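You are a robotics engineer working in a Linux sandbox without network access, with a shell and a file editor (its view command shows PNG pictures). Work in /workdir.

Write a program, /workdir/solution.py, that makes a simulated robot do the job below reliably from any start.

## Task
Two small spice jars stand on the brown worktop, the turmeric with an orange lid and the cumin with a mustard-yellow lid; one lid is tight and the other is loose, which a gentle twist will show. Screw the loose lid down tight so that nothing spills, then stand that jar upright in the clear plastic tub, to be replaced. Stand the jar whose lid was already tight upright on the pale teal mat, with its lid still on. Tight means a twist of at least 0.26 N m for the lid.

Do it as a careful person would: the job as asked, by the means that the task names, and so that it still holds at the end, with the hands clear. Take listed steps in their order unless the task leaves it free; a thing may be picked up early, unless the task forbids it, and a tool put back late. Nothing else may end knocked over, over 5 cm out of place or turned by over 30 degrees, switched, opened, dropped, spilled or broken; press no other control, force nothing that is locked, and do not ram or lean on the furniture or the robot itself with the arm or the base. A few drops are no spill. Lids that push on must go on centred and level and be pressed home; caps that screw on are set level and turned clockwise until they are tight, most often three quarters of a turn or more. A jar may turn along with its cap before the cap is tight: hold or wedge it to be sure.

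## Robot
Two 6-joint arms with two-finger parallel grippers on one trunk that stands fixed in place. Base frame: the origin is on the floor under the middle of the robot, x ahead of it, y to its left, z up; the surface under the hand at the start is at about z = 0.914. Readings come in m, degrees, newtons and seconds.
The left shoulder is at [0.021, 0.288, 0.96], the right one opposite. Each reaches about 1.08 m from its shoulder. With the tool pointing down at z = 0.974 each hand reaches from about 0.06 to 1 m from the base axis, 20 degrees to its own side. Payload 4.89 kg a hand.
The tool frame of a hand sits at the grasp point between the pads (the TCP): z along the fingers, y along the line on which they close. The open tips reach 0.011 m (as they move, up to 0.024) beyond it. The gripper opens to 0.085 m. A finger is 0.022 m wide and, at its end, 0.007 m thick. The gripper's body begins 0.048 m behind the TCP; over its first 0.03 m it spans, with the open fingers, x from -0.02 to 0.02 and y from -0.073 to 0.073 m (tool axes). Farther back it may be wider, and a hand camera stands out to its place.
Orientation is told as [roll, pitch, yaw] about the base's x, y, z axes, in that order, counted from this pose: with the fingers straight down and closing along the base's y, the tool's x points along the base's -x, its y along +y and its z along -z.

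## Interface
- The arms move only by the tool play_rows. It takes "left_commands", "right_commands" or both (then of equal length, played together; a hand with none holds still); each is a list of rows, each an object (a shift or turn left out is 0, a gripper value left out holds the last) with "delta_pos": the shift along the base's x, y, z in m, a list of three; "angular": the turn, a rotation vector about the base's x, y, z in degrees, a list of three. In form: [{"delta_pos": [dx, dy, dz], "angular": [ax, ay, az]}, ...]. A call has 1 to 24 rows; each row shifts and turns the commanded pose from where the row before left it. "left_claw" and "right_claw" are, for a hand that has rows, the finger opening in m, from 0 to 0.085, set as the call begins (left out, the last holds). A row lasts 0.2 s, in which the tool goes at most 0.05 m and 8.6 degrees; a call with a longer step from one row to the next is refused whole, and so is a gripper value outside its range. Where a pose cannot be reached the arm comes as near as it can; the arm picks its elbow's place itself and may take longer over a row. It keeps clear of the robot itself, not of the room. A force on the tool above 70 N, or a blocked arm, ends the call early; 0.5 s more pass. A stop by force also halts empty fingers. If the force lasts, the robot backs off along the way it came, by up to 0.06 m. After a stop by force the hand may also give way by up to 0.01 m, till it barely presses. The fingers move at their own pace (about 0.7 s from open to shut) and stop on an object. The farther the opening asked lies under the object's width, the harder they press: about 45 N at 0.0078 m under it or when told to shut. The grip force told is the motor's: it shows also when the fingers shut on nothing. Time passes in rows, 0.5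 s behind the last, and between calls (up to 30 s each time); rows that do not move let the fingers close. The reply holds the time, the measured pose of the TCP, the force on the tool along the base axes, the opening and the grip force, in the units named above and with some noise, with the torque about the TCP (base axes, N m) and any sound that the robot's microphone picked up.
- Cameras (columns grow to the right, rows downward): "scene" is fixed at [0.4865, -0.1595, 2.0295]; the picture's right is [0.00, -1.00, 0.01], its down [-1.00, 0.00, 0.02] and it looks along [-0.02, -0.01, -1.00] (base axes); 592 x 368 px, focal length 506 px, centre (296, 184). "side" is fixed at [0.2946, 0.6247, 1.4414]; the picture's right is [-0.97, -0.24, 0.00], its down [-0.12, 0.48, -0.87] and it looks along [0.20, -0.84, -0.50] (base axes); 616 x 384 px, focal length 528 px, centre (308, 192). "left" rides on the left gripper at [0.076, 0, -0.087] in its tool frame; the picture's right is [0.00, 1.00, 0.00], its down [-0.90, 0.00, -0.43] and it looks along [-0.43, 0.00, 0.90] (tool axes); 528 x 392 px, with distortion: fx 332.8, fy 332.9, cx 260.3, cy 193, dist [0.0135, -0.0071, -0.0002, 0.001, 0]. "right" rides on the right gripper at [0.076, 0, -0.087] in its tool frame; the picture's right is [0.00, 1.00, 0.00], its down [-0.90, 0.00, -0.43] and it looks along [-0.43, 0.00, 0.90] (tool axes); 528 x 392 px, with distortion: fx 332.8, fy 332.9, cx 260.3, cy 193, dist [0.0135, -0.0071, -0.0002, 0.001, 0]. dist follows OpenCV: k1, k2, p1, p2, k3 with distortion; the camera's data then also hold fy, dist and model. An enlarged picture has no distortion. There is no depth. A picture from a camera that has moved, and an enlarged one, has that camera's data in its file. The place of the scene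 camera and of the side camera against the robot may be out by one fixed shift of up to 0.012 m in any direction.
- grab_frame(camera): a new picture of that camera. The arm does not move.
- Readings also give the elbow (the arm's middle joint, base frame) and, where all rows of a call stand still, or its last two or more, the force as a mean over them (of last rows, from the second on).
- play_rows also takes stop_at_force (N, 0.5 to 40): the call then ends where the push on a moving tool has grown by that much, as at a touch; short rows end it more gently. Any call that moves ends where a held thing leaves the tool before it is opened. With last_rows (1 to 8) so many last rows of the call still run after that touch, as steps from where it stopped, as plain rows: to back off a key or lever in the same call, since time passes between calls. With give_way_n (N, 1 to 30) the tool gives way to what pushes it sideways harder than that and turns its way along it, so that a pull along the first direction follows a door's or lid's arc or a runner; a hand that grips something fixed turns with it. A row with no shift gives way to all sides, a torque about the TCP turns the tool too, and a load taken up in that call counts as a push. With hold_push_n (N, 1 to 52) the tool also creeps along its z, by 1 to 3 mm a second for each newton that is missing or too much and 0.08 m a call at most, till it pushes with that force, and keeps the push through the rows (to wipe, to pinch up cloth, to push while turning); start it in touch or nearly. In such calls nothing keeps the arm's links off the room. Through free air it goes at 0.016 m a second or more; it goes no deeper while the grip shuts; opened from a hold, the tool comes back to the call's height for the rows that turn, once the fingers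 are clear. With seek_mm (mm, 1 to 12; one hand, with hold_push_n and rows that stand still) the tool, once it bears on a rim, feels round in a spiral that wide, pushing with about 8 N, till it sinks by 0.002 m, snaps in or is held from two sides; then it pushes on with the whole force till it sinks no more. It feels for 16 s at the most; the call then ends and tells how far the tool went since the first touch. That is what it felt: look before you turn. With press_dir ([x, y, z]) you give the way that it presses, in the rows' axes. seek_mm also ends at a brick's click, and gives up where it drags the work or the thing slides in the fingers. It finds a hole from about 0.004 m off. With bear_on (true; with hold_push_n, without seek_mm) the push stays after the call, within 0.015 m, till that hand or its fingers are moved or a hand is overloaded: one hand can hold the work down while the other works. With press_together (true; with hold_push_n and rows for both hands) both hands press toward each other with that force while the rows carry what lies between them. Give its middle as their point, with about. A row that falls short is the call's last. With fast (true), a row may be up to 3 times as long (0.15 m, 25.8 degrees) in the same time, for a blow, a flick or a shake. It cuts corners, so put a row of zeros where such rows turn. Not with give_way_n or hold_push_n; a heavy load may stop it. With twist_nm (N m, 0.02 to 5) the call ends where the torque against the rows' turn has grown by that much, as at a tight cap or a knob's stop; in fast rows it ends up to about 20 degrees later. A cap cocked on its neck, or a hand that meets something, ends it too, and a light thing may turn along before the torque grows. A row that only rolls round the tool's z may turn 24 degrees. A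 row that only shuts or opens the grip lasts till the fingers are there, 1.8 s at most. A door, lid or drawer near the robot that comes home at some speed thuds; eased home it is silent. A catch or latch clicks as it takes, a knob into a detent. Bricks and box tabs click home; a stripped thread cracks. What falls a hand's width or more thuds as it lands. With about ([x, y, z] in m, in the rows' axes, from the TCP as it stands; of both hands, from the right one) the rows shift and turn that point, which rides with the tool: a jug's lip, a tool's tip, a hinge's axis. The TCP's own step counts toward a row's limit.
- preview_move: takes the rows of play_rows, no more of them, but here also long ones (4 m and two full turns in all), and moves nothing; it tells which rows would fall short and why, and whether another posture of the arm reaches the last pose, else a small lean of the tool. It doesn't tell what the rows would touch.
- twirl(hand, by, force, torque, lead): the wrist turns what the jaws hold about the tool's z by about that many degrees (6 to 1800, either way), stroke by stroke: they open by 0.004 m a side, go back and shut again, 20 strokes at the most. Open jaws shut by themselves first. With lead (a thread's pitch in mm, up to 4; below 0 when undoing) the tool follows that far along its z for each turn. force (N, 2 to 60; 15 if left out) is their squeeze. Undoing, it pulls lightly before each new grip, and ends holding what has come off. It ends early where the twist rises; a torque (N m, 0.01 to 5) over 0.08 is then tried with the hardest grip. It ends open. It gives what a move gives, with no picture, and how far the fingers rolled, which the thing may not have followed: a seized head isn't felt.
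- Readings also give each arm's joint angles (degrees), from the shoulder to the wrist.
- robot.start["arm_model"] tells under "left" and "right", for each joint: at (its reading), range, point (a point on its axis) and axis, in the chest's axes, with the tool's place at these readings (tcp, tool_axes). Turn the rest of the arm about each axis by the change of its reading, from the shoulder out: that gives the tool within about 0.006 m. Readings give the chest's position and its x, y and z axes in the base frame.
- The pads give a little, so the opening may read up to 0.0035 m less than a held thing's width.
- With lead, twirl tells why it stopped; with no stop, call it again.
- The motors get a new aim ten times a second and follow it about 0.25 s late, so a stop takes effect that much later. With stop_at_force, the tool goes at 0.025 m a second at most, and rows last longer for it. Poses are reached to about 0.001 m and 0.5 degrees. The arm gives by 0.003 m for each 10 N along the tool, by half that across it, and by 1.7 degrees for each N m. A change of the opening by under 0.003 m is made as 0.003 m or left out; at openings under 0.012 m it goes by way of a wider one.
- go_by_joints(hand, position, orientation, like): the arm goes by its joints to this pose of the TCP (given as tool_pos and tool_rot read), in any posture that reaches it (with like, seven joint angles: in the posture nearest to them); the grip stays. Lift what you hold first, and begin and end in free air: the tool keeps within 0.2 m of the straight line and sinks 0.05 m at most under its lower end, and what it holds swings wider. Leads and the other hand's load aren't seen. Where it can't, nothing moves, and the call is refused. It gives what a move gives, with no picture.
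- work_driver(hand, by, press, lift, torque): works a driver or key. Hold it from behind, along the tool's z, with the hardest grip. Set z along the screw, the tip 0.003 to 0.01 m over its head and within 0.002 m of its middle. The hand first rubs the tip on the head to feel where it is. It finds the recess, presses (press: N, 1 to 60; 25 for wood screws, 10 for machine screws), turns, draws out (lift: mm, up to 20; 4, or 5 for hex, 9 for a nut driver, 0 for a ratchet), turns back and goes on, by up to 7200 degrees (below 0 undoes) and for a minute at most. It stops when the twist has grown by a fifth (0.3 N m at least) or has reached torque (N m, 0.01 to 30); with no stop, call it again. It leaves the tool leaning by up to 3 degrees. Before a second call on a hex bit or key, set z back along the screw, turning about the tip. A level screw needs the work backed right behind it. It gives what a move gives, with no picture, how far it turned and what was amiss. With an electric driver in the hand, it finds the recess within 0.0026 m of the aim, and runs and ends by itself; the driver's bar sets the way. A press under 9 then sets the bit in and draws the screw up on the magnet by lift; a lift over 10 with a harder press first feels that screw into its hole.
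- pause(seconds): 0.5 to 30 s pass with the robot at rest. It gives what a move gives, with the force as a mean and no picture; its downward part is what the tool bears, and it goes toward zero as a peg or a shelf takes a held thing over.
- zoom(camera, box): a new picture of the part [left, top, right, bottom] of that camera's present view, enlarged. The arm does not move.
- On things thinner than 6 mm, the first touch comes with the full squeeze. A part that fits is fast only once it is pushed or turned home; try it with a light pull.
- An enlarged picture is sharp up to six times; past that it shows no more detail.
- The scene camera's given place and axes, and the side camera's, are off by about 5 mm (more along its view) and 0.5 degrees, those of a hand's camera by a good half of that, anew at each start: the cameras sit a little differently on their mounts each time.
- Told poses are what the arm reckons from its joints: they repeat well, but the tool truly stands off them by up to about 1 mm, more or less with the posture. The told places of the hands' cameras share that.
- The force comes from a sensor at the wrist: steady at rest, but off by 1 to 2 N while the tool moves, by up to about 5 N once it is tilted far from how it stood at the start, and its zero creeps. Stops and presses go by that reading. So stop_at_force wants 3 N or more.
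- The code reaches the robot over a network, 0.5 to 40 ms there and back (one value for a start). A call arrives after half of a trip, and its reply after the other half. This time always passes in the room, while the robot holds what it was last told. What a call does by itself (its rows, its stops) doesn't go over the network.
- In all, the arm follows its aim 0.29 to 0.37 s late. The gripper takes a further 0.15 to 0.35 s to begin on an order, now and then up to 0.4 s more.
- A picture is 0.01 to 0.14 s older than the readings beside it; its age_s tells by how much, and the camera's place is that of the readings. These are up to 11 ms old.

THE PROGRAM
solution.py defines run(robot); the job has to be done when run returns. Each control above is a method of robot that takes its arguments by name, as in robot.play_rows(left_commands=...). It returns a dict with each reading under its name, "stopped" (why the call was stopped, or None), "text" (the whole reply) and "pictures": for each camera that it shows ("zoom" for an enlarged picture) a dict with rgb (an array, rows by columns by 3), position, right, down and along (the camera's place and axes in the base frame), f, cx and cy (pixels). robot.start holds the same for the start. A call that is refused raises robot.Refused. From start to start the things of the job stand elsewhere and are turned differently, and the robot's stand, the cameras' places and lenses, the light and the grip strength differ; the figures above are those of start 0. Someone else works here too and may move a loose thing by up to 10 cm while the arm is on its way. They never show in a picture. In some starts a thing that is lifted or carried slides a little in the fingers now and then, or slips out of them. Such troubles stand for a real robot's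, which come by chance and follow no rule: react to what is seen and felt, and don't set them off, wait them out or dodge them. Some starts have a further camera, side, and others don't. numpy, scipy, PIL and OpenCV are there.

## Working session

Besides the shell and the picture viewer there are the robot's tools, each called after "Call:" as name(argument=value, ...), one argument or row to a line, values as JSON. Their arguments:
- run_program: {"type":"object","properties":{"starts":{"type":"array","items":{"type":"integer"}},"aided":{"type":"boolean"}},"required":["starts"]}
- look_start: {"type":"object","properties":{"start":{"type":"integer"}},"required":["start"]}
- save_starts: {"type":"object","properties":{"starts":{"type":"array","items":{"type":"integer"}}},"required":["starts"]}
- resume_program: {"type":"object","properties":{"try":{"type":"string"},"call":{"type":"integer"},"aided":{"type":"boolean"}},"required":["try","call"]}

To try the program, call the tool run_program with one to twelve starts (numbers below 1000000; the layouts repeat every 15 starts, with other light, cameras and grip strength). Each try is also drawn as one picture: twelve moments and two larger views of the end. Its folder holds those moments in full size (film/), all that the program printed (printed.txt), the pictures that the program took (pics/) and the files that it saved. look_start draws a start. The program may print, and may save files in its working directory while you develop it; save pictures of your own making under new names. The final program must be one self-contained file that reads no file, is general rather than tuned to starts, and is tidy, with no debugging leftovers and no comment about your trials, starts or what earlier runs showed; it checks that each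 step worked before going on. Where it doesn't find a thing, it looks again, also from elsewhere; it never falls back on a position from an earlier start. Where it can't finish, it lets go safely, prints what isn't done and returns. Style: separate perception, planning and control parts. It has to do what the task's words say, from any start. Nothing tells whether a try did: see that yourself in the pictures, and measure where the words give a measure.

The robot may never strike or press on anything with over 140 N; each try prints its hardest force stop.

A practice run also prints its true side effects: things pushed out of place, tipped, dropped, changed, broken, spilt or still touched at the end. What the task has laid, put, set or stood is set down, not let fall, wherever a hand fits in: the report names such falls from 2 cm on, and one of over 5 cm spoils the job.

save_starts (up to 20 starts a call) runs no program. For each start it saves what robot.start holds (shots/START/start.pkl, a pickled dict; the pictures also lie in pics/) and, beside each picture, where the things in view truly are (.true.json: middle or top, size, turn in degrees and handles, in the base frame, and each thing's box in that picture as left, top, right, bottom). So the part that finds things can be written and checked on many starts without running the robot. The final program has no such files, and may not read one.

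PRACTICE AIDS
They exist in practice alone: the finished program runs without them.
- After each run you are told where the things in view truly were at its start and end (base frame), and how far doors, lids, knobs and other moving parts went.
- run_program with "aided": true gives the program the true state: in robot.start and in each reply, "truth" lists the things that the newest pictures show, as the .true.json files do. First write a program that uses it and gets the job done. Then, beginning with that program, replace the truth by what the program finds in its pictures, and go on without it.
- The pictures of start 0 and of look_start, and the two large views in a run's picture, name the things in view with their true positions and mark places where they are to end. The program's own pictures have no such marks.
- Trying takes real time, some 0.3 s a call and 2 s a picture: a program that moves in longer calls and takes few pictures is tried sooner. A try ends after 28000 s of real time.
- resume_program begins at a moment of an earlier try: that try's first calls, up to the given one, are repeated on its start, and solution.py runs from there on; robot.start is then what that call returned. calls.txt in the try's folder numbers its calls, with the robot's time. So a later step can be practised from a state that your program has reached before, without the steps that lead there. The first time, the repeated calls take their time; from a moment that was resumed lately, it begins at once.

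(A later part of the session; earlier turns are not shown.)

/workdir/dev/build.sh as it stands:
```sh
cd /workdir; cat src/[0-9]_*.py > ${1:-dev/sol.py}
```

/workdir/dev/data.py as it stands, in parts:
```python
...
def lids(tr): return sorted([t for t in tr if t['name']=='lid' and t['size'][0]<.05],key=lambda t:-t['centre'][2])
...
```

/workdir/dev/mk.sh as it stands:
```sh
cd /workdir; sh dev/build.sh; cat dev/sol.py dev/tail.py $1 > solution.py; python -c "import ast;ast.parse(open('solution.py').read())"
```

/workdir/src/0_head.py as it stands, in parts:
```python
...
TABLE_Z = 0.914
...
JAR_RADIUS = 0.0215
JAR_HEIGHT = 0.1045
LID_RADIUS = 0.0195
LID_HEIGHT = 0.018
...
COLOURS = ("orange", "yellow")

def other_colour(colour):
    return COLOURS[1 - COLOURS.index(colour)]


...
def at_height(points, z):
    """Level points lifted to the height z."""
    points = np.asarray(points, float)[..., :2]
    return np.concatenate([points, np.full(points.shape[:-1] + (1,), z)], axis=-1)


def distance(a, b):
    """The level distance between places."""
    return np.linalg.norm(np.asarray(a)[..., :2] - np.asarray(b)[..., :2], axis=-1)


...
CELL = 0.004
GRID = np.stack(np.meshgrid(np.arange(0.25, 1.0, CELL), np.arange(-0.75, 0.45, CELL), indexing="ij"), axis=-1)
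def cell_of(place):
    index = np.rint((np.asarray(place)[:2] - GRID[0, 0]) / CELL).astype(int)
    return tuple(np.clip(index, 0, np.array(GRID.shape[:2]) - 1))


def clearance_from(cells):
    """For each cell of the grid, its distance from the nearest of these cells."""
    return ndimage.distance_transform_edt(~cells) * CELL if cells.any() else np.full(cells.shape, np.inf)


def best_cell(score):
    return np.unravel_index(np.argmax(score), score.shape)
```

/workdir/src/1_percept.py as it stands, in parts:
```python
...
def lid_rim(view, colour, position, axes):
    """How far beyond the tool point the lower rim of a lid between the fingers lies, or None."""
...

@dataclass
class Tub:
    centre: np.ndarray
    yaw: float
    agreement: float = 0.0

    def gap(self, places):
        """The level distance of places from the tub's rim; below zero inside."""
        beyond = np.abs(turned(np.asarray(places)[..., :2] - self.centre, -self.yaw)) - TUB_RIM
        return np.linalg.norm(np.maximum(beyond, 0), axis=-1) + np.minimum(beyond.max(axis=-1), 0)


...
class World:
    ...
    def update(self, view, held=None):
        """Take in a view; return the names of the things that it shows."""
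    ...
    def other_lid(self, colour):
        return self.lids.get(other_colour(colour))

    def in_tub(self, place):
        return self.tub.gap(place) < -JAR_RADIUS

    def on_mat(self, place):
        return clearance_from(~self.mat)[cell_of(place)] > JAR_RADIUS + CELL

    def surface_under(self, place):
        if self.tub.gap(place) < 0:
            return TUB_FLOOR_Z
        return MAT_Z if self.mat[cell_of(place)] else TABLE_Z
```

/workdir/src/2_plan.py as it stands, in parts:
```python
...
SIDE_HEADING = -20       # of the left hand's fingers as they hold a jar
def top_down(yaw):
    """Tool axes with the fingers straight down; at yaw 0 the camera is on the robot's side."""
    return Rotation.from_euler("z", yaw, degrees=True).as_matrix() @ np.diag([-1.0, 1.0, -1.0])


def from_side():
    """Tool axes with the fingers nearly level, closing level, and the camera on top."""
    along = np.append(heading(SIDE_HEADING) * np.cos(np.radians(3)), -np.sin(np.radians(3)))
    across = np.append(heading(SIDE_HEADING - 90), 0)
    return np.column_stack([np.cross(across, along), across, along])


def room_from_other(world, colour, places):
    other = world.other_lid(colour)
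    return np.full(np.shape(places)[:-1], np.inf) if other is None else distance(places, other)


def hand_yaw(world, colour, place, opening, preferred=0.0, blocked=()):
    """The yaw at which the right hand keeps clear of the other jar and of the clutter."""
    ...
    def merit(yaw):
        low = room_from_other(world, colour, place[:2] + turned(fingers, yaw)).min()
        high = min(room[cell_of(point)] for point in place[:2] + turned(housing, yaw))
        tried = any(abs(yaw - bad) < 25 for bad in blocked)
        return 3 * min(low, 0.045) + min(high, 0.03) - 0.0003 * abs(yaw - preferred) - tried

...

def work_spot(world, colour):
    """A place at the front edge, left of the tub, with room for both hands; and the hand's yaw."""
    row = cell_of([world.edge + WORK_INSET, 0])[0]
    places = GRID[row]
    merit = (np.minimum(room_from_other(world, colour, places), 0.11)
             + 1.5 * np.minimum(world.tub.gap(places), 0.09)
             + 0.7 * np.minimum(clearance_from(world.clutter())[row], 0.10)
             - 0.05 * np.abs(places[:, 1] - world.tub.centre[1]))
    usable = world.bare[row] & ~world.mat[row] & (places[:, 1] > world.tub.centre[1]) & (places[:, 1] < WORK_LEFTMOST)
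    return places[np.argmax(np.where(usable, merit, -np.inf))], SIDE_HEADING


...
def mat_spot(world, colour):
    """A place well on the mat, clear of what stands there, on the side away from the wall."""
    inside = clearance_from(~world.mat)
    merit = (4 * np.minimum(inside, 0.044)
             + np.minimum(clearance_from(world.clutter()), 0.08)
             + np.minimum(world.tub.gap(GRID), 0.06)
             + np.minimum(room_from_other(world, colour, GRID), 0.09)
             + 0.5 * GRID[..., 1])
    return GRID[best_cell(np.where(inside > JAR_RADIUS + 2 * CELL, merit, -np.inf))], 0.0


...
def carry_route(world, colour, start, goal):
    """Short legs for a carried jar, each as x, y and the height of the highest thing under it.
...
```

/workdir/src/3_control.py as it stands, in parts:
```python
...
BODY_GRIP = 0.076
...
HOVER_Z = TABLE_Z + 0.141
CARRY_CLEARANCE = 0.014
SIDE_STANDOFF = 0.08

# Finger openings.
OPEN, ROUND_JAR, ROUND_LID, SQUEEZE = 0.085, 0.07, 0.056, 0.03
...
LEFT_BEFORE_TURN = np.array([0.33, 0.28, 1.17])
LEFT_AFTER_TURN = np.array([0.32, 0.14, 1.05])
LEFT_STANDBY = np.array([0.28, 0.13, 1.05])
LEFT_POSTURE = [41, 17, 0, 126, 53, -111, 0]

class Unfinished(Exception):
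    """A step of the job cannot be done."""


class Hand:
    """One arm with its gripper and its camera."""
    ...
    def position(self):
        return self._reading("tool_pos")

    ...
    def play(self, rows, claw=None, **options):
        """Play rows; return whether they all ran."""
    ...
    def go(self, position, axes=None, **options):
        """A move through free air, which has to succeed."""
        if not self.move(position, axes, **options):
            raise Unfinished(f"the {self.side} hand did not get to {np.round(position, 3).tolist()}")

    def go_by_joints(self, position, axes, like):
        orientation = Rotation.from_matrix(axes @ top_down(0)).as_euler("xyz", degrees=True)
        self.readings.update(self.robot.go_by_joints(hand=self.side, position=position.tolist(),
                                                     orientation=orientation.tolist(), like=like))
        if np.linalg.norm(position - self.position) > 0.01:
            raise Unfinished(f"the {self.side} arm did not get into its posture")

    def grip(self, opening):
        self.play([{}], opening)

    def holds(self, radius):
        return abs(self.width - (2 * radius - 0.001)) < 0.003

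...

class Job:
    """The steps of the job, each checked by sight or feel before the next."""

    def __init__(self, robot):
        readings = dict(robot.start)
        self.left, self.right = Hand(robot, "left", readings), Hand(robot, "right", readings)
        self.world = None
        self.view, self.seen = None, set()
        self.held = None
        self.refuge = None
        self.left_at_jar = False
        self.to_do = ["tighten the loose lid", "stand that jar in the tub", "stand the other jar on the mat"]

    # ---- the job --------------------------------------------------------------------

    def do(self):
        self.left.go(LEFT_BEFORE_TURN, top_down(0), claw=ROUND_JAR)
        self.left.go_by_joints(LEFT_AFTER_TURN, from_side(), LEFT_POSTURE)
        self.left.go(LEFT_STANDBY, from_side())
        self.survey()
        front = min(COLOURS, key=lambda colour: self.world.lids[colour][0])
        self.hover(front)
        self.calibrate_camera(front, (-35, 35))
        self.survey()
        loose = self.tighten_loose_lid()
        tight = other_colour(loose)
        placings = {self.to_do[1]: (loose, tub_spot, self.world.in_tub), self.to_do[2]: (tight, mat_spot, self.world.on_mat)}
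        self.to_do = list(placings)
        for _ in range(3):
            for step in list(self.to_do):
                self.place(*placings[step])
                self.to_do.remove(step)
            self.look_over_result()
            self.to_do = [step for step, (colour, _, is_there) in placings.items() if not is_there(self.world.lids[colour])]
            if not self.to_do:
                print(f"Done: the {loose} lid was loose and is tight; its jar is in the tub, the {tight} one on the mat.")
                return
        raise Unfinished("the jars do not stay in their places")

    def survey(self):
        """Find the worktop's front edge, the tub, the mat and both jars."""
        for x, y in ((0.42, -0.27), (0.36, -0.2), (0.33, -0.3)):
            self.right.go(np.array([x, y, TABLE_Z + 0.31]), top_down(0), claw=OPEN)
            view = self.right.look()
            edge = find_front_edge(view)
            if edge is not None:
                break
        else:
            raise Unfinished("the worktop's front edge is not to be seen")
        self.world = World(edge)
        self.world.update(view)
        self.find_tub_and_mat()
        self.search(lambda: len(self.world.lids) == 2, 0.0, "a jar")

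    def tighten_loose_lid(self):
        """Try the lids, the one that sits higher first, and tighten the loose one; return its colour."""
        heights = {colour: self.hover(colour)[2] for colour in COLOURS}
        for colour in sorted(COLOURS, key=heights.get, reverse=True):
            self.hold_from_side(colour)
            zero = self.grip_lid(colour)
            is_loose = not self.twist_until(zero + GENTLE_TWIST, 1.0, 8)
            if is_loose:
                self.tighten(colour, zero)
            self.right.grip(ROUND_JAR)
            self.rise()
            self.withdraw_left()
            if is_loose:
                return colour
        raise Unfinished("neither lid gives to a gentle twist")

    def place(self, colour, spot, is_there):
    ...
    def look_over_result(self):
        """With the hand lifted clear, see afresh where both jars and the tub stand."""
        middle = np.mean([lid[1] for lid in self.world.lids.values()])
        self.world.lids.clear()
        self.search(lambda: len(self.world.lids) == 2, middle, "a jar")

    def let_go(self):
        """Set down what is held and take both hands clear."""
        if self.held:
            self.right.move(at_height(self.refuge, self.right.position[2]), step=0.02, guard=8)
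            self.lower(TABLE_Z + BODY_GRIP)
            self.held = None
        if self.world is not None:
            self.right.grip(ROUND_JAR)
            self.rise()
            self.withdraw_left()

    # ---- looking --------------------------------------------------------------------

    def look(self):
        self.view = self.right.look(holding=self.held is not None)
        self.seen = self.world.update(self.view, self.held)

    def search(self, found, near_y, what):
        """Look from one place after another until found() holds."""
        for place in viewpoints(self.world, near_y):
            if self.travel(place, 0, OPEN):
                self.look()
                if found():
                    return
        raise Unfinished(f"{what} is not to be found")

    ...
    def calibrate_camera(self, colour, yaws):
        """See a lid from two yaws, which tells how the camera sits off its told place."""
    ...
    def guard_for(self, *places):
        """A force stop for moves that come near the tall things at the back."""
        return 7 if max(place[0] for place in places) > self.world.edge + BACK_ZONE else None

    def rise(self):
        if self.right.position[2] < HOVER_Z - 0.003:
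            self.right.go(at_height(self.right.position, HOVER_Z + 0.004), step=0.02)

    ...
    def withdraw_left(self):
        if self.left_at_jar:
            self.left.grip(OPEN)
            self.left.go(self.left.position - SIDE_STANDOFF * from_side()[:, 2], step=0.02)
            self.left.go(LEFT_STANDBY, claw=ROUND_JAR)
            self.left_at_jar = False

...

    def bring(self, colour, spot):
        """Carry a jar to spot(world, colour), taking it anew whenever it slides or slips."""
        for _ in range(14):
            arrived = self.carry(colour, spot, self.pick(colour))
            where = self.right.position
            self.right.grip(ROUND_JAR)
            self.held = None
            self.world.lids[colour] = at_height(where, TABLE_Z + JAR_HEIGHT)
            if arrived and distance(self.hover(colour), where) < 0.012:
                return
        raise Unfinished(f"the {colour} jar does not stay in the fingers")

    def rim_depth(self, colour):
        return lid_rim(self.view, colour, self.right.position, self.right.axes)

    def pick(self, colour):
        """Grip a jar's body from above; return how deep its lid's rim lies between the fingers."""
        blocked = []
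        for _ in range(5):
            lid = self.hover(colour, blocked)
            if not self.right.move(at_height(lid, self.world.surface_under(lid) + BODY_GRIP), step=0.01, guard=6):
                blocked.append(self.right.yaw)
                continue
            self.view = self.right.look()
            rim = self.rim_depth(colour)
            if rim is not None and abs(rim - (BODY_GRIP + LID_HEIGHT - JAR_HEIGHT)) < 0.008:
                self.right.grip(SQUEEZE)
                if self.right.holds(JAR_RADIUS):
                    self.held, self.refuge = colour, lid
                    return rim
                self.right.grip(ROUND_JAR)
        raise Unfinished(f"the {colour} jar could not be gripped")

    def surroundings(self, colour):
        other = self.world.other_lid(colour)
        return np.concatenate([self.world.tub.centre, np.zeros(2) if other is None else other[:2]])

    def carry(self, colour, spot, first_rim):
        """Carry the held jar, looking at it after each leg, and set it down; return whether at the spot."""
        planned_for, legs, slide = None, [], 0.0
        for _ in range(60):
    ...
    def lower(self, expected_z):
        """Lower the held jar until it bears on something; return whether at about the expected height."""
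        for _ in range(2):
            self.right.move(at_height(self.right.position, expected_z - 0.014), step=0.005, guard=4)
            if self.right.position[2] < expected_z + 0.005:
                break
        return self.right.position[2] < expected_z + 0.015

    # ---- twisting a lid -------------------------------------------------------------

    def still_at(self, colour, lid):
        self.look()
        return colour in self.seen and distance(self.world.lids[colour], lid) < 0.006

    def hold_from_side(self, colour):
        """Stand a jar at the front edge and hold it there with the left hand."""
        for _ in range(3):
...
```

```bash
cd /workdir; cp -r src src_v1; python - <<'E'
def sub(p,a,b):
    s=open(p).read(); assert s.count(a)==1,(p,a,s.count(a)); open(p,'w').write(s.replace(a,b))
H,P,L,C='src/0_head.py','src/1_percept.py','src/2_plan.py','src/3_control.py'
sub(C,'''class Unfinished(Exception):
    """A step of the job cannot be done."""


''','''@dataclass
class Load:
    """A jar in the right hand."""
    colour: str
    rim: float            # how deep its lid's rim lay between the fingers when it was gripped
    refuge: np.ndarray    # the last place on its way where it can stand
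    slide: float = 0.0


''')
sub(H,'''def other_colour(colour):''','''class Unfinished(Exception):
    """A step of the job cannot be done."""


def other_colour(colour):''')
sub(P,'''    def surface_under(self, place):''','''    def can_stand(self, place):
        """Whether a jar set down here would stand clear of the tub and of the mat's edge."""
        off_mat = clearance_from(self.mat)[cell_of(place)] > JAR_RADIUS + 2 * CELL
        return self.tub.gap(place) > JAR_RADIUS + 2 * CELL and (off_mat or self.on_mat(place))

    def surface_under(self, place):''')
sub(L,'''def work_spot(world, colour):''','''def best_place(places, merit, usable, where):
    if not usable.any():
        raise Unfinished(f"there is no room for a jar {where}")
    return places[usable][np.argmax(merit[usable])]


def work_spot(world, colour):''')
sub(L,'''    return places[np.argmax(np.where(usable, merit, -np.inf))], SIDE_HEADING''','''    return best_place(places, merit, usable, "at the front edge"), SIDE_HEADING''')
sub(L,'''    return GRID[best_cell(np.where(inside > JAR_RADIUS + 2 * CELL, merit, -np.inf))], 0.0''','''    return best_place(GRID, merit, inside > JAR_RADIUS + 2 * CELL, "on the mat"), 0.0''')
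s=open(C).read()
a=s.index("class Job:"); b=s.index("    def survey(self):")
s=s[:a]+'''class Job:
    """The steps of the job, each checked by sight or feel before the next."""

    TIGHTEN, INTO_TUB, ONTO_MAT = "tighten the loose lid", "stand that jar in the tub", "stand the other jar on the mat"

    def __init__(self, robot):
        readings = dict(robot.start)
        self.left, self.right = Hand(robot, "left", readings), Hand(robot, "right", readings)
        self.world = None
        self.view, self.seen = None, set()
        self.load = None
        self.left_at_jar = False
        self.to_do = [self.TIGHTEN, self.INTO_TUB, self.ONTO_MAT]

    # ---- the job --------------------------------------------------------------------

    def do(self):
        self.get_ready()
        loose = self.tighten_loose_lid()
        self.to_do.remove(self.TIGHTEN)
        tight = other_colour(loose)
        placings = {self.INTO_TUB: (loose, tub_spot, self.world.in_tub), self.ONTO_MAT: (tight, mat_spot, self.world.on_mat)}
        for _ in range(3):
            while self.to_do:
                self.place(*placings[self.to_do[0]])
                self.to_do.pop(0)
            self.look_over_result()
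            self.to_do = [step for step, (colour, _, is_there) in placings.items() if not is_there(self.world.lids[colour])]
            if not self.to_do:
                print(f"Done: the {loose} lid was loose and is tight; its jar is in the tub, the {tight} one on the mat.")
                return
        raise Unfinished("the jars do not stay in their places")

    def get_ready(self):
        """Turn the left hand to point ahead, calibrate the right hand's camera on a lid and map the worktop."""
        self.left.go(LEFT_BEFORE_TURN, top_down(0), claw=ROUND_JAR)
        self.left.go_by_joints(LEFT_AFTER_TURN, from_side(), LEFT_POSTURE)
        self.left.go(LEFT_STANDBY, from_side())
        self.survey()
        front = min(COLOURS, key=lambda colour: self.world.lids[colour][0])
        self.hover(front)
        self.calibrate_camera(front, (-35, 35))
        self.survey()

'''+s[b:]
a=s.index("    def let_go(self):"); b=s.index("    def search(self")
s=s[:a]+'''    def let_go(self):
        """Set down what is held and take both hands clear."""
        if self.load is not None:
            self.put_back()
            self.release()
        self.right.grip(ROUND_JAR)
        self.rise()
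        self.withdraw_left()

    # ---- looking --------------------------------------------------------------------

    def look(self):
        self.view = self.right.look(holding=self.load is not None)
        self.seen = self.world.update(self.view, self.load and self.load.colour)

'''+s[b:]
a=s.index("    def bring(self"); b=s.index("    # ---- twisting a lid")
s=s[:a]+'''    def bring(self, colour, spot):
        """Carry a jar to spot(world, colour), taking it anew whenever it slides or slips."""
        for _ in range(14):
            self.pick(colour)
            arrived = self.carry(spot) and self.lower()
            if not arrived:
                self.put_back()
            where = self.release()
            if arrived and distance(self.hover(colour), where) < 0.012:
                return
        raise Unfinished(f"the {colour} jar does not stay in the fingers")

    def rim_depth(self, colour):
        return lid_rim(self.view, colour, self.right.position, self.right.axes)

    def pick(self, colour):
        """Grip a jar's body from above, once it is seen between the fingers."""
        blocked = []
        for _ in range(5):
            lid = self.hover(colour, blocked)
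            if not self.right.move(at_height(lid, self.world.surface_under(lid) + BODY_GRIP), step=0.01, guard=6):
                blocked.append(self.right.yaw)
                continue
            self.view = self.right.look()
            rim = self.rim_depth(colour)
            if rim is not None and abs(rim - (BODY_GRIP + LID_HEIGHT - JAR_HEIGHT)) < 0.01:
                self.right.grip(SQUEEZE)
                if self.right.holds(JAR_RADIUS):
                    self.load = Load(colour, rim, lid)
                    return
                self.right.grip(ROUND_JAR)
        raise Unfinished(f"the {colour} jar could not be gripped")

    def fingers_empty(self):
        return self.right.width < 2 * LID_RADIUS - 0.005

    def check_load(self):
        """See how far the load has slid; return whether it is still in the fingers."""
        self.look()
        rim = self.rim_depth(self.load.colour)
        if rim is None or self.fingers_empty():
            return False
        self.load.slide = rim - self.load.rim
        return True

    def carry(self, spot):
        """Carry the load leg by leg, with a look after each; return whether it came to hang over its spot."""
        load, planned_for = self.load, np.inf
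        for _ in range(60):
            if np.abs(self.world.obstacles(load.colour) - planned_for).max() > 0.005:
                planned_for = self.world.obstacles(load.colour)
                goal, final_yaw = spot(self.world, load.colour)
                legs = carry_route(self.world, load.colour, self.right.position, goal)
            if not legs:
                return True
            start, target = self.right.position, legs[0] + [0, 0, CARRY_CLEARANCE + BODY_GRIP + load.slide]
            if abs(target[2] - start[2]) > 0.004:
                free = self.right.move(at_height(start, target[2]), step=0.015)
            elif distance(legs.pop(0), start) > 0.002:
                yaw = hand_yaw(self.world, load.colour, target, self.right.width, final_yaw)
                free = self.right.move(target, top_down(yaw), step=0.02, guard=self.guard_for(start, target))
            else:
                continue
            held = self.check_load()
            can_stand = self.world.can_stand(self.right.position)
            if can_stand:
                load.refuge = self.right.position
            needs_new_grip = load.slide > SLIDE_LIMIT and distance(self.right.position, goal) > CELL
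            if not (held and free) or (can_stand and needs_new_grip):
                return False
        return False

    def lower(self):
        """Lower the load until it bears on something; return whether that is the surface expected there."""
        expected = self.world.surface_under(self.right.position) + BODY_GRIP + self.load.slide
        for _ in range(2):
            self.right.move(at_height(self.right.position, expected - 0.014), step=0.005, guard=4)
            if self.fingers_empty():
                return False
            if self.right.position[2] < expected + 0.005:
                break
        return self.right.position[2] < expected + 0.015

    def put_back(self):
        """Lower the load, if it is still held, at the last place where it can stand."""
        if self.fingers_empty():
            return
        if distance(self.right.position, self.load.refuge) > CELL:
            self.right.move(self.right.position + [0, 0, CARRY_CLEARANCE], step=0.015)
            self.right.move(at_height(self.load.refuge, self.right.position[2]), step=0.02, guard=8)
        self.lower()

    def release(self):
        """Open the fingers; return where the jar should now stand."""
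        self.right.grip(ROUND_JAR)
        lid = self.world.lids[self.load.colour] = at_height(self.right.position, TABLE_Z + JAR_HEIGHT)
        self.load = None
        return lid

'''+s[b:]
s=s.replace("CARRY_CLEARANCE = 0.014\nSIDE_STANDOFF = 0.08\n","\n# How high a carried jar hangs, how far it may slide before it is gripped anew, and\n# from how far the left hand comes straight at a jar.\nCARRY_CLEARANCE = 0.014\nSLIDE_LIMIT = 0.004\nSIDE_STANDOFF = 0.08\n")
s=s.replace('''        self.look()
        return colour in self.seen and distance(self.world.lids[colour], lid) < 0.006''','''        """Whether a jar is still seen at this place, with room for the left hand's fingers round it."""
        self.look()
        return (colour in self.seen and distance(self.world.lids[colour], lid) < 0.006
                and room_from_other(self.world, colour, lid) > 0.075)''')
open(C,'w').write(s)
sub(P,'''    def in_tub(self, place):''','''    def obstacles(self, colour):
        """Where the loose things stand that the jar of this colour has to get past."""
        other = self.other_lid(colour)
        return np.concatenate([self.tub.centre, np.zeros(2) if other is None else other[:2]])

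    def in_tub(self, place):''')
E
cat > dev/h_drop.py <<'E'

def _hook(p):
    # dev: let the jar go on the way over the tub, to try the reaction
    import re
    x=p.start['right_tool_pos']; mode=int(abs(x[0])*1e4+abs(x[1])*1e4)%1
    f=Hand.move; st={'n':0}
    def move(self,position,axes=None,claw=None,step=0.04,guard=None):
        if self.side=='right' and self.width<.046 and self.position[2]>1.045 and distance(position,self.position)>.02 and st['n']==0:
            st['n']=1
            import random; frac=random.Random(int(x[0]*1e4)).uniform(0.0,1.3)
            d=position-self.position; p.f.write('   > DROP frac %.2f\n'%frac); print('drop',round(frac,2))
            f(self,self.position+d*frac,axes,step=step)
            self.grip(.047); self.play([{}]*2); self.grip(SQUEEZE)
            return False
        return f(self,position,axes,claw,step,guard)
    Hand.move=move
E
cat > dev/h_tightfirst.py <<'E'

def _hook(p):
    f=Job.hover
    def hover(self,colour,blocked=None):
        r=f(self,colour,blocked)
        return r+[0,0,.01*(colour=='yellow')] if _tb.extract_stack()[-2].name in('<dictcomp>','tighten_loose_lid') else r
    Job.hover=hover
E
sh dev/mk.sh dev/h_tightfirst.py
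```

```text
(no output)
```

Call:
run_program(
  starts=[31,32,36,38],
  aided=true,
)

```text
start 31: the program ran to its end; ended at 277 s after 232 calls; force stops 0; side effects: none; picture: runs/012_start31/film.png
truly, at the start (base frame, m): spice jar middle [0.58, 0.05, 0.964], turned 15.0 degrees; notions tub top [0.54, -0.25, 0.918], turned -94.0 degrees; spice jar middle [0.512, 0.063, 0.964], turned -64.0 degrees; drying mat middle [0.73, -0.455, 0.917], turned -90.0 degrees; lid middle [0.512, 0.063, 1.008], turned -64.0 degrees; pitcher lid middle [0.771, -0.247, 1.171], turned -62.0 degrees; lid middle [0.58, 0.05, 1.011], turned 15.0 degrees; notions tub middle [0.54, -0.25, 0.939], turned -90.0 degrees; glass jar middle [0.7, -0.412, 1.012], turned -90.0 degrees; water pitcher middle [0.762, -0.231, 1.039], turned -62.0 degrees; mixing bowl middle [0.855, -0.472, 1.074], turned -90.0 degrees
truly, at the end (base frame, m): spice jar middle [0.537, -0.251, 0.968], turned -15.0 degrees; notions tub top [0.54, -0.25, 0.918], turned -94.0 degrees; spice jar middle [0.563, -0.389, 0.97], turned -119.0 degrees; drying mat middle [0.73, -0.455, 0.917], turned -90.0 degrees; lid middle [0.563, -0.389, 1.014], turned -119.0 degrees; lid middle [0.537, -0.251, 1.013], turned 84.0 degrees; pitcher lid middle [0.771, -0.247, 1.171], turned -62.0 degrees; glass jar middle [0.7, -0.412, 1.012], turned -90.0 degrees; notions tub middle [0.54, -0.25, 0.939], turned -90.0 degrees; water pitcher middle [0.762, -0.231, 1.039], turned -62.0 degrees; mixing bowl middle [0.855, -0.472, 1.074], turned -90.0 degrees; coffee machine switch middle [0.815, -0.158, 0.932], turned to -7.0 degrees (shut -7.0, open 7.0); cooking pot middle [0.855, -0.472,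 0.99], turned -90.0 degrees; tea towel middle [0.379, 0.363, 0.726], its own corners [[0.366, 0.467, 0.6], [0.371, 0.27, 0.592], [0.396, 0.264, 0.635], [0.395, 0.459, 0.631]], 9% lying open; coffee jug middle [0.871, -0.1, 1.02], turned 180.0 degrees; corner cupboard drawer middle [0.671, -0.403, 0.766], slid to 0.0 (shut 0.0, open 0.38)
truly, parts that move: coffee machine switch turns from -7 (shut) to 7 (open) degrees: -7 at the start, -7 to -7 on the way, -7 at the end; corner cupboard drawer slides from 0 (shut) to 380 (open) mm: 0 at the start, 0 to 0 on the way, 0 at the end; coffee machine lid turns from 0 (shut) to 100 (open) degrees: -0 at the start, -0 to -0 on the way, -0 at the end; pan cupboard drawer slides from 0 (shut) to 380 (open) mm: 0 at the start, 0 to 0 on the way, 0 at the end
Done: the orange lid was loose and is tight; its jar is in the tub, the yellow one on the mat.
calls 232 pics 82 t 277.2 cpu 12

start 32: the program ran to its end; ended at 279 s after 210 calls; force stops 0; side effects: none; picture: runs/012_start32/film.png
truly, at the start (base frame, m): spice jar middle [0.716, 0.055, 0.964], turned 124.0 degrees; notions tub top [0.54, -0.25, 0.918], turned -94.0 degrees; spice jar middle [0.497, -0.038, 0.964], turned 145.0 degrees; drying mat middle [0.73, -0.455, 0.917], turned -90.0 degrees; lid middle [0.497, -0.038, 1.008], turned 145.0 degrees; pitcher lid middle [0.771, -0.247, 1.171], turned -62.0 degrees; notions tub middle [0.54, -0.25, 0.939], turned -90.0 degrees; glass jar middle [0.7, -0.412, 1.012], turned -90.0 degrees; water pitcher middle [0.762, -0.231, 1.039], turned -62.0 degrees; microwave start button middle [0.672, 0.19, 1.444], slid to -0.0 (shut 0.0, open 0.002); lid middle [0.716, 0.055, 1.011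], turned 124.0 degrees; microwave stop button middle [0.672, 0.234, 1.444], slid to -0.0 (shut 0.0, open 0.002)
truly, at the end (base frame, m): spice jar middle [0.54, -0.251, 0.968], turned 124.0 degrees; notions tub top [0.54, -0.25, 0.918], turned -94.0 degrees; spice jar middle [0.561, -0.389, 0.97], turned 125.0 degrees; drying mat middle [0.73, -0.455, 0.917], turned -90.0 degrees; lid middle [0.561, -0.389, 1.014], turned 125.0 degrees; lid middle [0.54, -0.251, 1.013], turned -135.0 degrees; pitcher lid middle [0.771, -0.247, 1.171], turned -62.0 degrees; glass jar middle [0.7, -0.412, 1.012], turned -90.0 degrees; notions tub middle [0.54, -0.25, 0.939], turned -90.0 degrees; water pitcher middle [0.762, -0.231, 1.039], turned -62.0 degrees; mixing bowl middle [0.855, -0.472, 1.074], turned -90.0 degrees; cooking pot middle [0.855, -0.472, 0.99], turned -90.0 degrees; coffee machine switch middle [0.815, -0.158, 0.932], turned to -7.0 degrees (shut -7.0, open 7.0); tea towel middle [0.379, 0.363, 0.726], its own corners [[0.366, 0.467, 0.6], [0.371, 0.27, 0.592], [0.396, 0.264, 0.635], [0.395, 0.459, 0.631]], 9% lying open; coffee jug middle [0.871, -0.1, 1.02], turned 180.0 degrees; corner cupboard drawer middle [0.671, -0.403, 0.766], slid to 0.0 (shut 0.0, open 0.38)
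truly, parts that move: microwave start button slides from 0 (shut) to 2 (open) mm: -0 at the start, -0 to -0 on the way, -0 at the end; microwave stop button slides from 0 (shut) to 2 (open) mm: -0 at the start, -0 to -0 on the way, -0 at the end; coffee machine switch turns from -7 (shut) to 7 (open) degrees: -7 at the start, -7 to -7 on the way, -7 at the end; corner cupboard drawer slides from 0 (shut) to 380 (open) mm: 0 at the start, 0 to 0 on the way, 0 at the end; coffee machine lid turns from 0 (shut) to 100 (open) degrees: -0 at the start, -0 to -0 on the way, -0 at the end; pan cupboard drawer slides from 0 (shut) to 380 (open) mm: 0 at the start, 0 to 0 on the way, 0 at the end; front right burner knob turns from 0 (shut) to -180 (open) degrees: 0 at the start, 0 to 0 on the way, 0 at the end
Done: the orange lid was loose and is tight; its jar is in the tub, the yellow one on the mat.
calls 210 pics 76 t 278.7 cpu 10

start 36: the program ran to its end; ended at 253 s after 205 calls; force stops 0; side effects: none; picture: runs/012_start36/film.png
truly, at the start (base frame, m): spice jar middle [0.51, -0.036, 0.964], turned 5.0 degrees; notions tub top [0.54, -0.3, 0.918], turned -94.0 degrees; spice jar middle [0.621, -0.046, 0.964], turned 10.0 degrees; drying mat middle [0.73, -0.505, 0.917], turned -90.0 degrees; lid middle [0.51, -0.036, 1.011], turned 5.0 degrees; lid middle [0.621, -0.046, 1.008], turned 10.0 degrees; notions tub middle [0.54, -0.3, 0.939], turned -90.0 degrees; glass jar middle [0.7, -0.462, 1.012], turned -90.0 degrees; pitcher lid middle [0.771, -0.297, 1.171], turned -62.0 degrees; water pitcher middle [0.762, -0.281, 1.039], turned -62.0 degrees; mixing bowl middle [0.855, -0.522, 1.074], turned -90.0 degrees; corner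 cupboard drawer middle [0.671, -0.453, 0.766], slid to 0.0 (shut 0.0, open 0.38); cooking pot middle [0.855, -0.522, 0.99], turned -90.0 degrees
truly, at the end (base frame, m): spice jar middle [0.538, -0.301, 0.968], turned -14.0 degrees; spice jar middle [0.562, -0.437, 0.97], turned -13.0 degrees; drying mat middle [0.73, -0.505, 0.917], turned -90.0 degrees; lid middle [0.538, -0.301, 1.013], turned 85.0 degrees; lid middle [0.562, -0.437, 1.014], turned -13.0 degrees; pitcher lid middle [0.771, -0.297, 1.171], turned -62.0 degrees; notions tub middle [0.54, -0.3, 0.939], turned -90.0 degrees; water pitcher middle [0.762, -0.281, 1.039], turned -62.0 degrees; glass jar middle [0.7, -0.462, 1.012], turned -90.0 degrees; coffee machine switch middle [0.815, -0.208, 0.932], turned to -7.0 degrees (shut -7.0, open 7.0); mixing bowl middle [0.855, -0.522, 1.074], turned -90.0 degrees; tea towel middle [0.379, 0.313, 0.726], its own corners [[0.366, 0.417, 0.6], [0.371, 0.22, 0.592], [0.396, 0.214, 0.635], [0.395, 0.409, 0.631]], 9% lying open; coffee jug middle [0.871, -0.15, 1.02], turned 180.0 degrees; cooking pot middle [0.855, -0.522, 0.99], turned -90.0 degrees; coffee machine lid middle [0.938, -0.149, 1.22], turned to -0.0 degrees (shut 0.0, open 100.0)
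truly, parts that move: corner cupboard drawer slides from 0 (shut) to 380 (open) mm: 0 at the start, 0 to 0 on the way, 0 at the end; coffee machine switch turns from -7 (shut) to 7 (open) degrees: -7 at the start, -7 to -7 on the way, -7 at the end; coffee machine lid turns from 0 (shut) to 100 (open) degrees: -0 at the start, -0 to -0 on the way, -0 at the end; pan cupboard drawer slides from 0 (shut) to 380 (open) mm: 0 at the start, 0 to 0 on the way, 0 at the end
Done: the orange lid was loose and is tight; its jar is in the tub, the yellow one on the mat.
calls 205 pics 72 t 253.1 cpu 11

start 38: the program ran to its end; ended at 261 s after 208 calls; force stops 0; side effects: none; picture: runs/012_start38/film.png
truly, at the start (base frame, m): spice jar middle [0.7, -0.022, 0.964], turned 11.0 degrees; notions tub top [0.54, -0.25, 0.918], turned -94.0 degrees; spice jar middle [0.54, 0.023, 0.964], turned 42.0 degrees; drying mat middle [0.73, -0.455, 0.917], turned -90.0 degrees; notions tub middle [0.54, -0.25, 0.939], turned -90.0 degrees; lid middle [0.54, 0.023, 1.008], turned 42.0 degrees; glass jar middle [0.7, -0.412, 1.012], turned -90.0 degrees; pitcher lid middle [0.771, -0.247, 1.171], turned -62.0 degrees; water pitcher middle [0.762, -0.231, 1.039], turned -62.0 degrees; microwave start button middle [0.672, 0.19, 1.444], slid to -0.0 (shut 0.0, open 0.002); microwave stop button middle [0.672, 0.234, 1.444], slid to -0.0 (shut 0.0, open 0.002); lid middle [0.7, -0.022, 1.011], turned 11.0 degrees; mixing bowl middle [0.855, -0.472, 1.074], turned -90.0 degrees
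truly, at the end (base frame, m): spice jar middle [0.539, -0.25, 0.968], turned -8.0 degrees; notions tub top [0.54, -0.25, 0.918], turned -94.0 degrees; spice jar middle [0.561, -0.389, 0.97], turned 24.0 degrees; drying mat middle [0.73, -0.455, 0.917], turned -90.0 degrees; lid middle [0.561, -0.389, 1.014], turned 24.0 degrees; lid middle [0.539, -0.25, 1.013], turned 90.0 degrees; pitcher lid middle [0.771, -0.247, 1.171], turned -62.0 degrees; glass jar middle [0.7, -0.412, 1.012], turned -90.0 degrees; notions tub middle [0.54, -0.25, 0.939], turned -90.0 degrees; water pitcher middle [0.762, -0.231, 1.039], turned -62.0 degrees; mixing bowl middle [0.855, -0.472, 1.074], turned -90.0 degrees; cooking pot middle [0.855, -0.472, 0.99], turned -90.0 degrees; coffee machine switch middle [0.815, -0.158, 0.932], turned to -7.0 degrees (shut -7.0, open 7.0); tea towel middle [0.379, 0.363, 0.726], its own corners [[0.366, 0.467, 0.6], [0.371, 0.27, 0.592], [0.396, 0.264, 0.635], [0.395, 0.459, 0.631]], 9% lying open; coffee jug middle [0.871, -0.1, 1.02], turned 180.0 degrees; corner cupboard drawer middle [0.671, -0.403, 0.766], slid to 0.0 (shut 0.0, open 0.38)
truly, parts that move: microwave start button slides from 0 (shut) to 2 (open) mm: -0 at the start, -0 to -0 on the way, -0 at the end; microwave stop button slides from 0 (shut) to 2 (open) mm: -0 at the start, -0 to -0 on the way, -0 at the end; coffee machine switch turns from -7 (shut) to 7 (open) degrees: -7 at the start, -7 to -7 on the way, -7 at the end; corner cupboard drawer slides from 0 (shut) to 380 (open) mm: 0 at the start, 0 to 0 on the way, 0 at the end; coffee machine lid turns from 0 (shut) to 100 (open) degrees: -0 at the start, -0 to -0 on the way, -0 at the end; pan cupboard drawer slides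 from 0 (shut) to 380 (open) mm: 0 at the start, 0 to 0 on the way, 0 at the end; front right burner knob turns from 0 (shut) to -180 (open) degrees: 0 at the start, 0 to 0 on the way, 0 at the end
Done: the orange lid was loose and is tight; its jar is in the tub, the yellow one on the mat.
calls 208 pics 74 t 261.2 cpu 10
```

```bash
cd /workdir; python dev/sum.py 012; grep twist_until runs/012_start31/log.txt | head -8 | cut -c1-120
```

```text
012_start31 T 0.41 search 6 eye ['[-2.6 -1.   2.1]'] | | 15@1.005 | 4@1.003 4@1.008 | 12@1.004 | | 5@1.058 5@1.062 4@1.063 | Done:
012_start32 T 0.4 search 6 eye ['[-1.   3.1 -1.6]'] | | | | Done:
012_start36 T 0.42 search 6 eye ['[-3.2  2.5  0.9]'] | 14@1.004 | | | | Done:
012_start38 T 0.46 search 6 eye ['[1.3 0.4 0.8]'] | | | | Done:
61 78.0 twist_until/screw r [0.5024, -0.0947, 1.0212] y99 w0.0392 g28 F[0.2, -0.3, 1.1] T0.27   J[0.503, -0.094, 0.964] 
128 161.8 twist_until/screw r [0.5025, 0.0186, 1.0209] y99 w0.0387 g30 F[-0.2, 1.0, 0.1] T0.04   J[0.503, -0.094, 0.964]
129 163.1 twist_until/screw r [0.5025, 0.0186, 1.0209] y98 w0.0387 g29 F[-0.6, 0.4, -0.3] T0.04   J[0.503, -0.094, 0.964
130 164.3 twist_until/screw r [0.5023, 0.0185, 1.0208] y97 w0.0387 g28 F[-0.7, 0.6, -0.1] T0.03   J[0.503, -0.094, 0.964
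131 165.6 twist_until/screw r [0.5024, 0.0185, 1.0208] y96 w0.0387 g29 F[-1.1, 0.8, 0.4] T0.04   J[0.503, -0.094, 0.964]
132 166.8 twist_until/screw r [0.5023, 0.0185, 1.0208] y95 w0.0387 g29 F[-0.6, 0.4, 0.3] T0.03   J[0.503, -0.094, 0.964]
133 168.1 twist_until/screw r [0.5023, 0.0185, 1.0208] y94 w0.0387 g29 F[0.2, 0.3, 0.5] T0.05   J[0.503, -0.094, 0.964] 
134 169.4 twist_until/screw r [0.5023, 0.0185, 1.0208] y93 w0.0387 g29 F[0.5, -0.2, 0.3] T0.04   J[0.503, -0.094, 0.964]
```

```bash
cd /workdir; sed -i 's/self.twist_until(zero + GENTLE_TWIST, 1.0, 8)/self.twist_until(zero + GENTLE_TWIST, 0.5, 8)/' src/3_control.py; sh dev/mk.sh dev/h_drop.py
```

```text
(no output)
```

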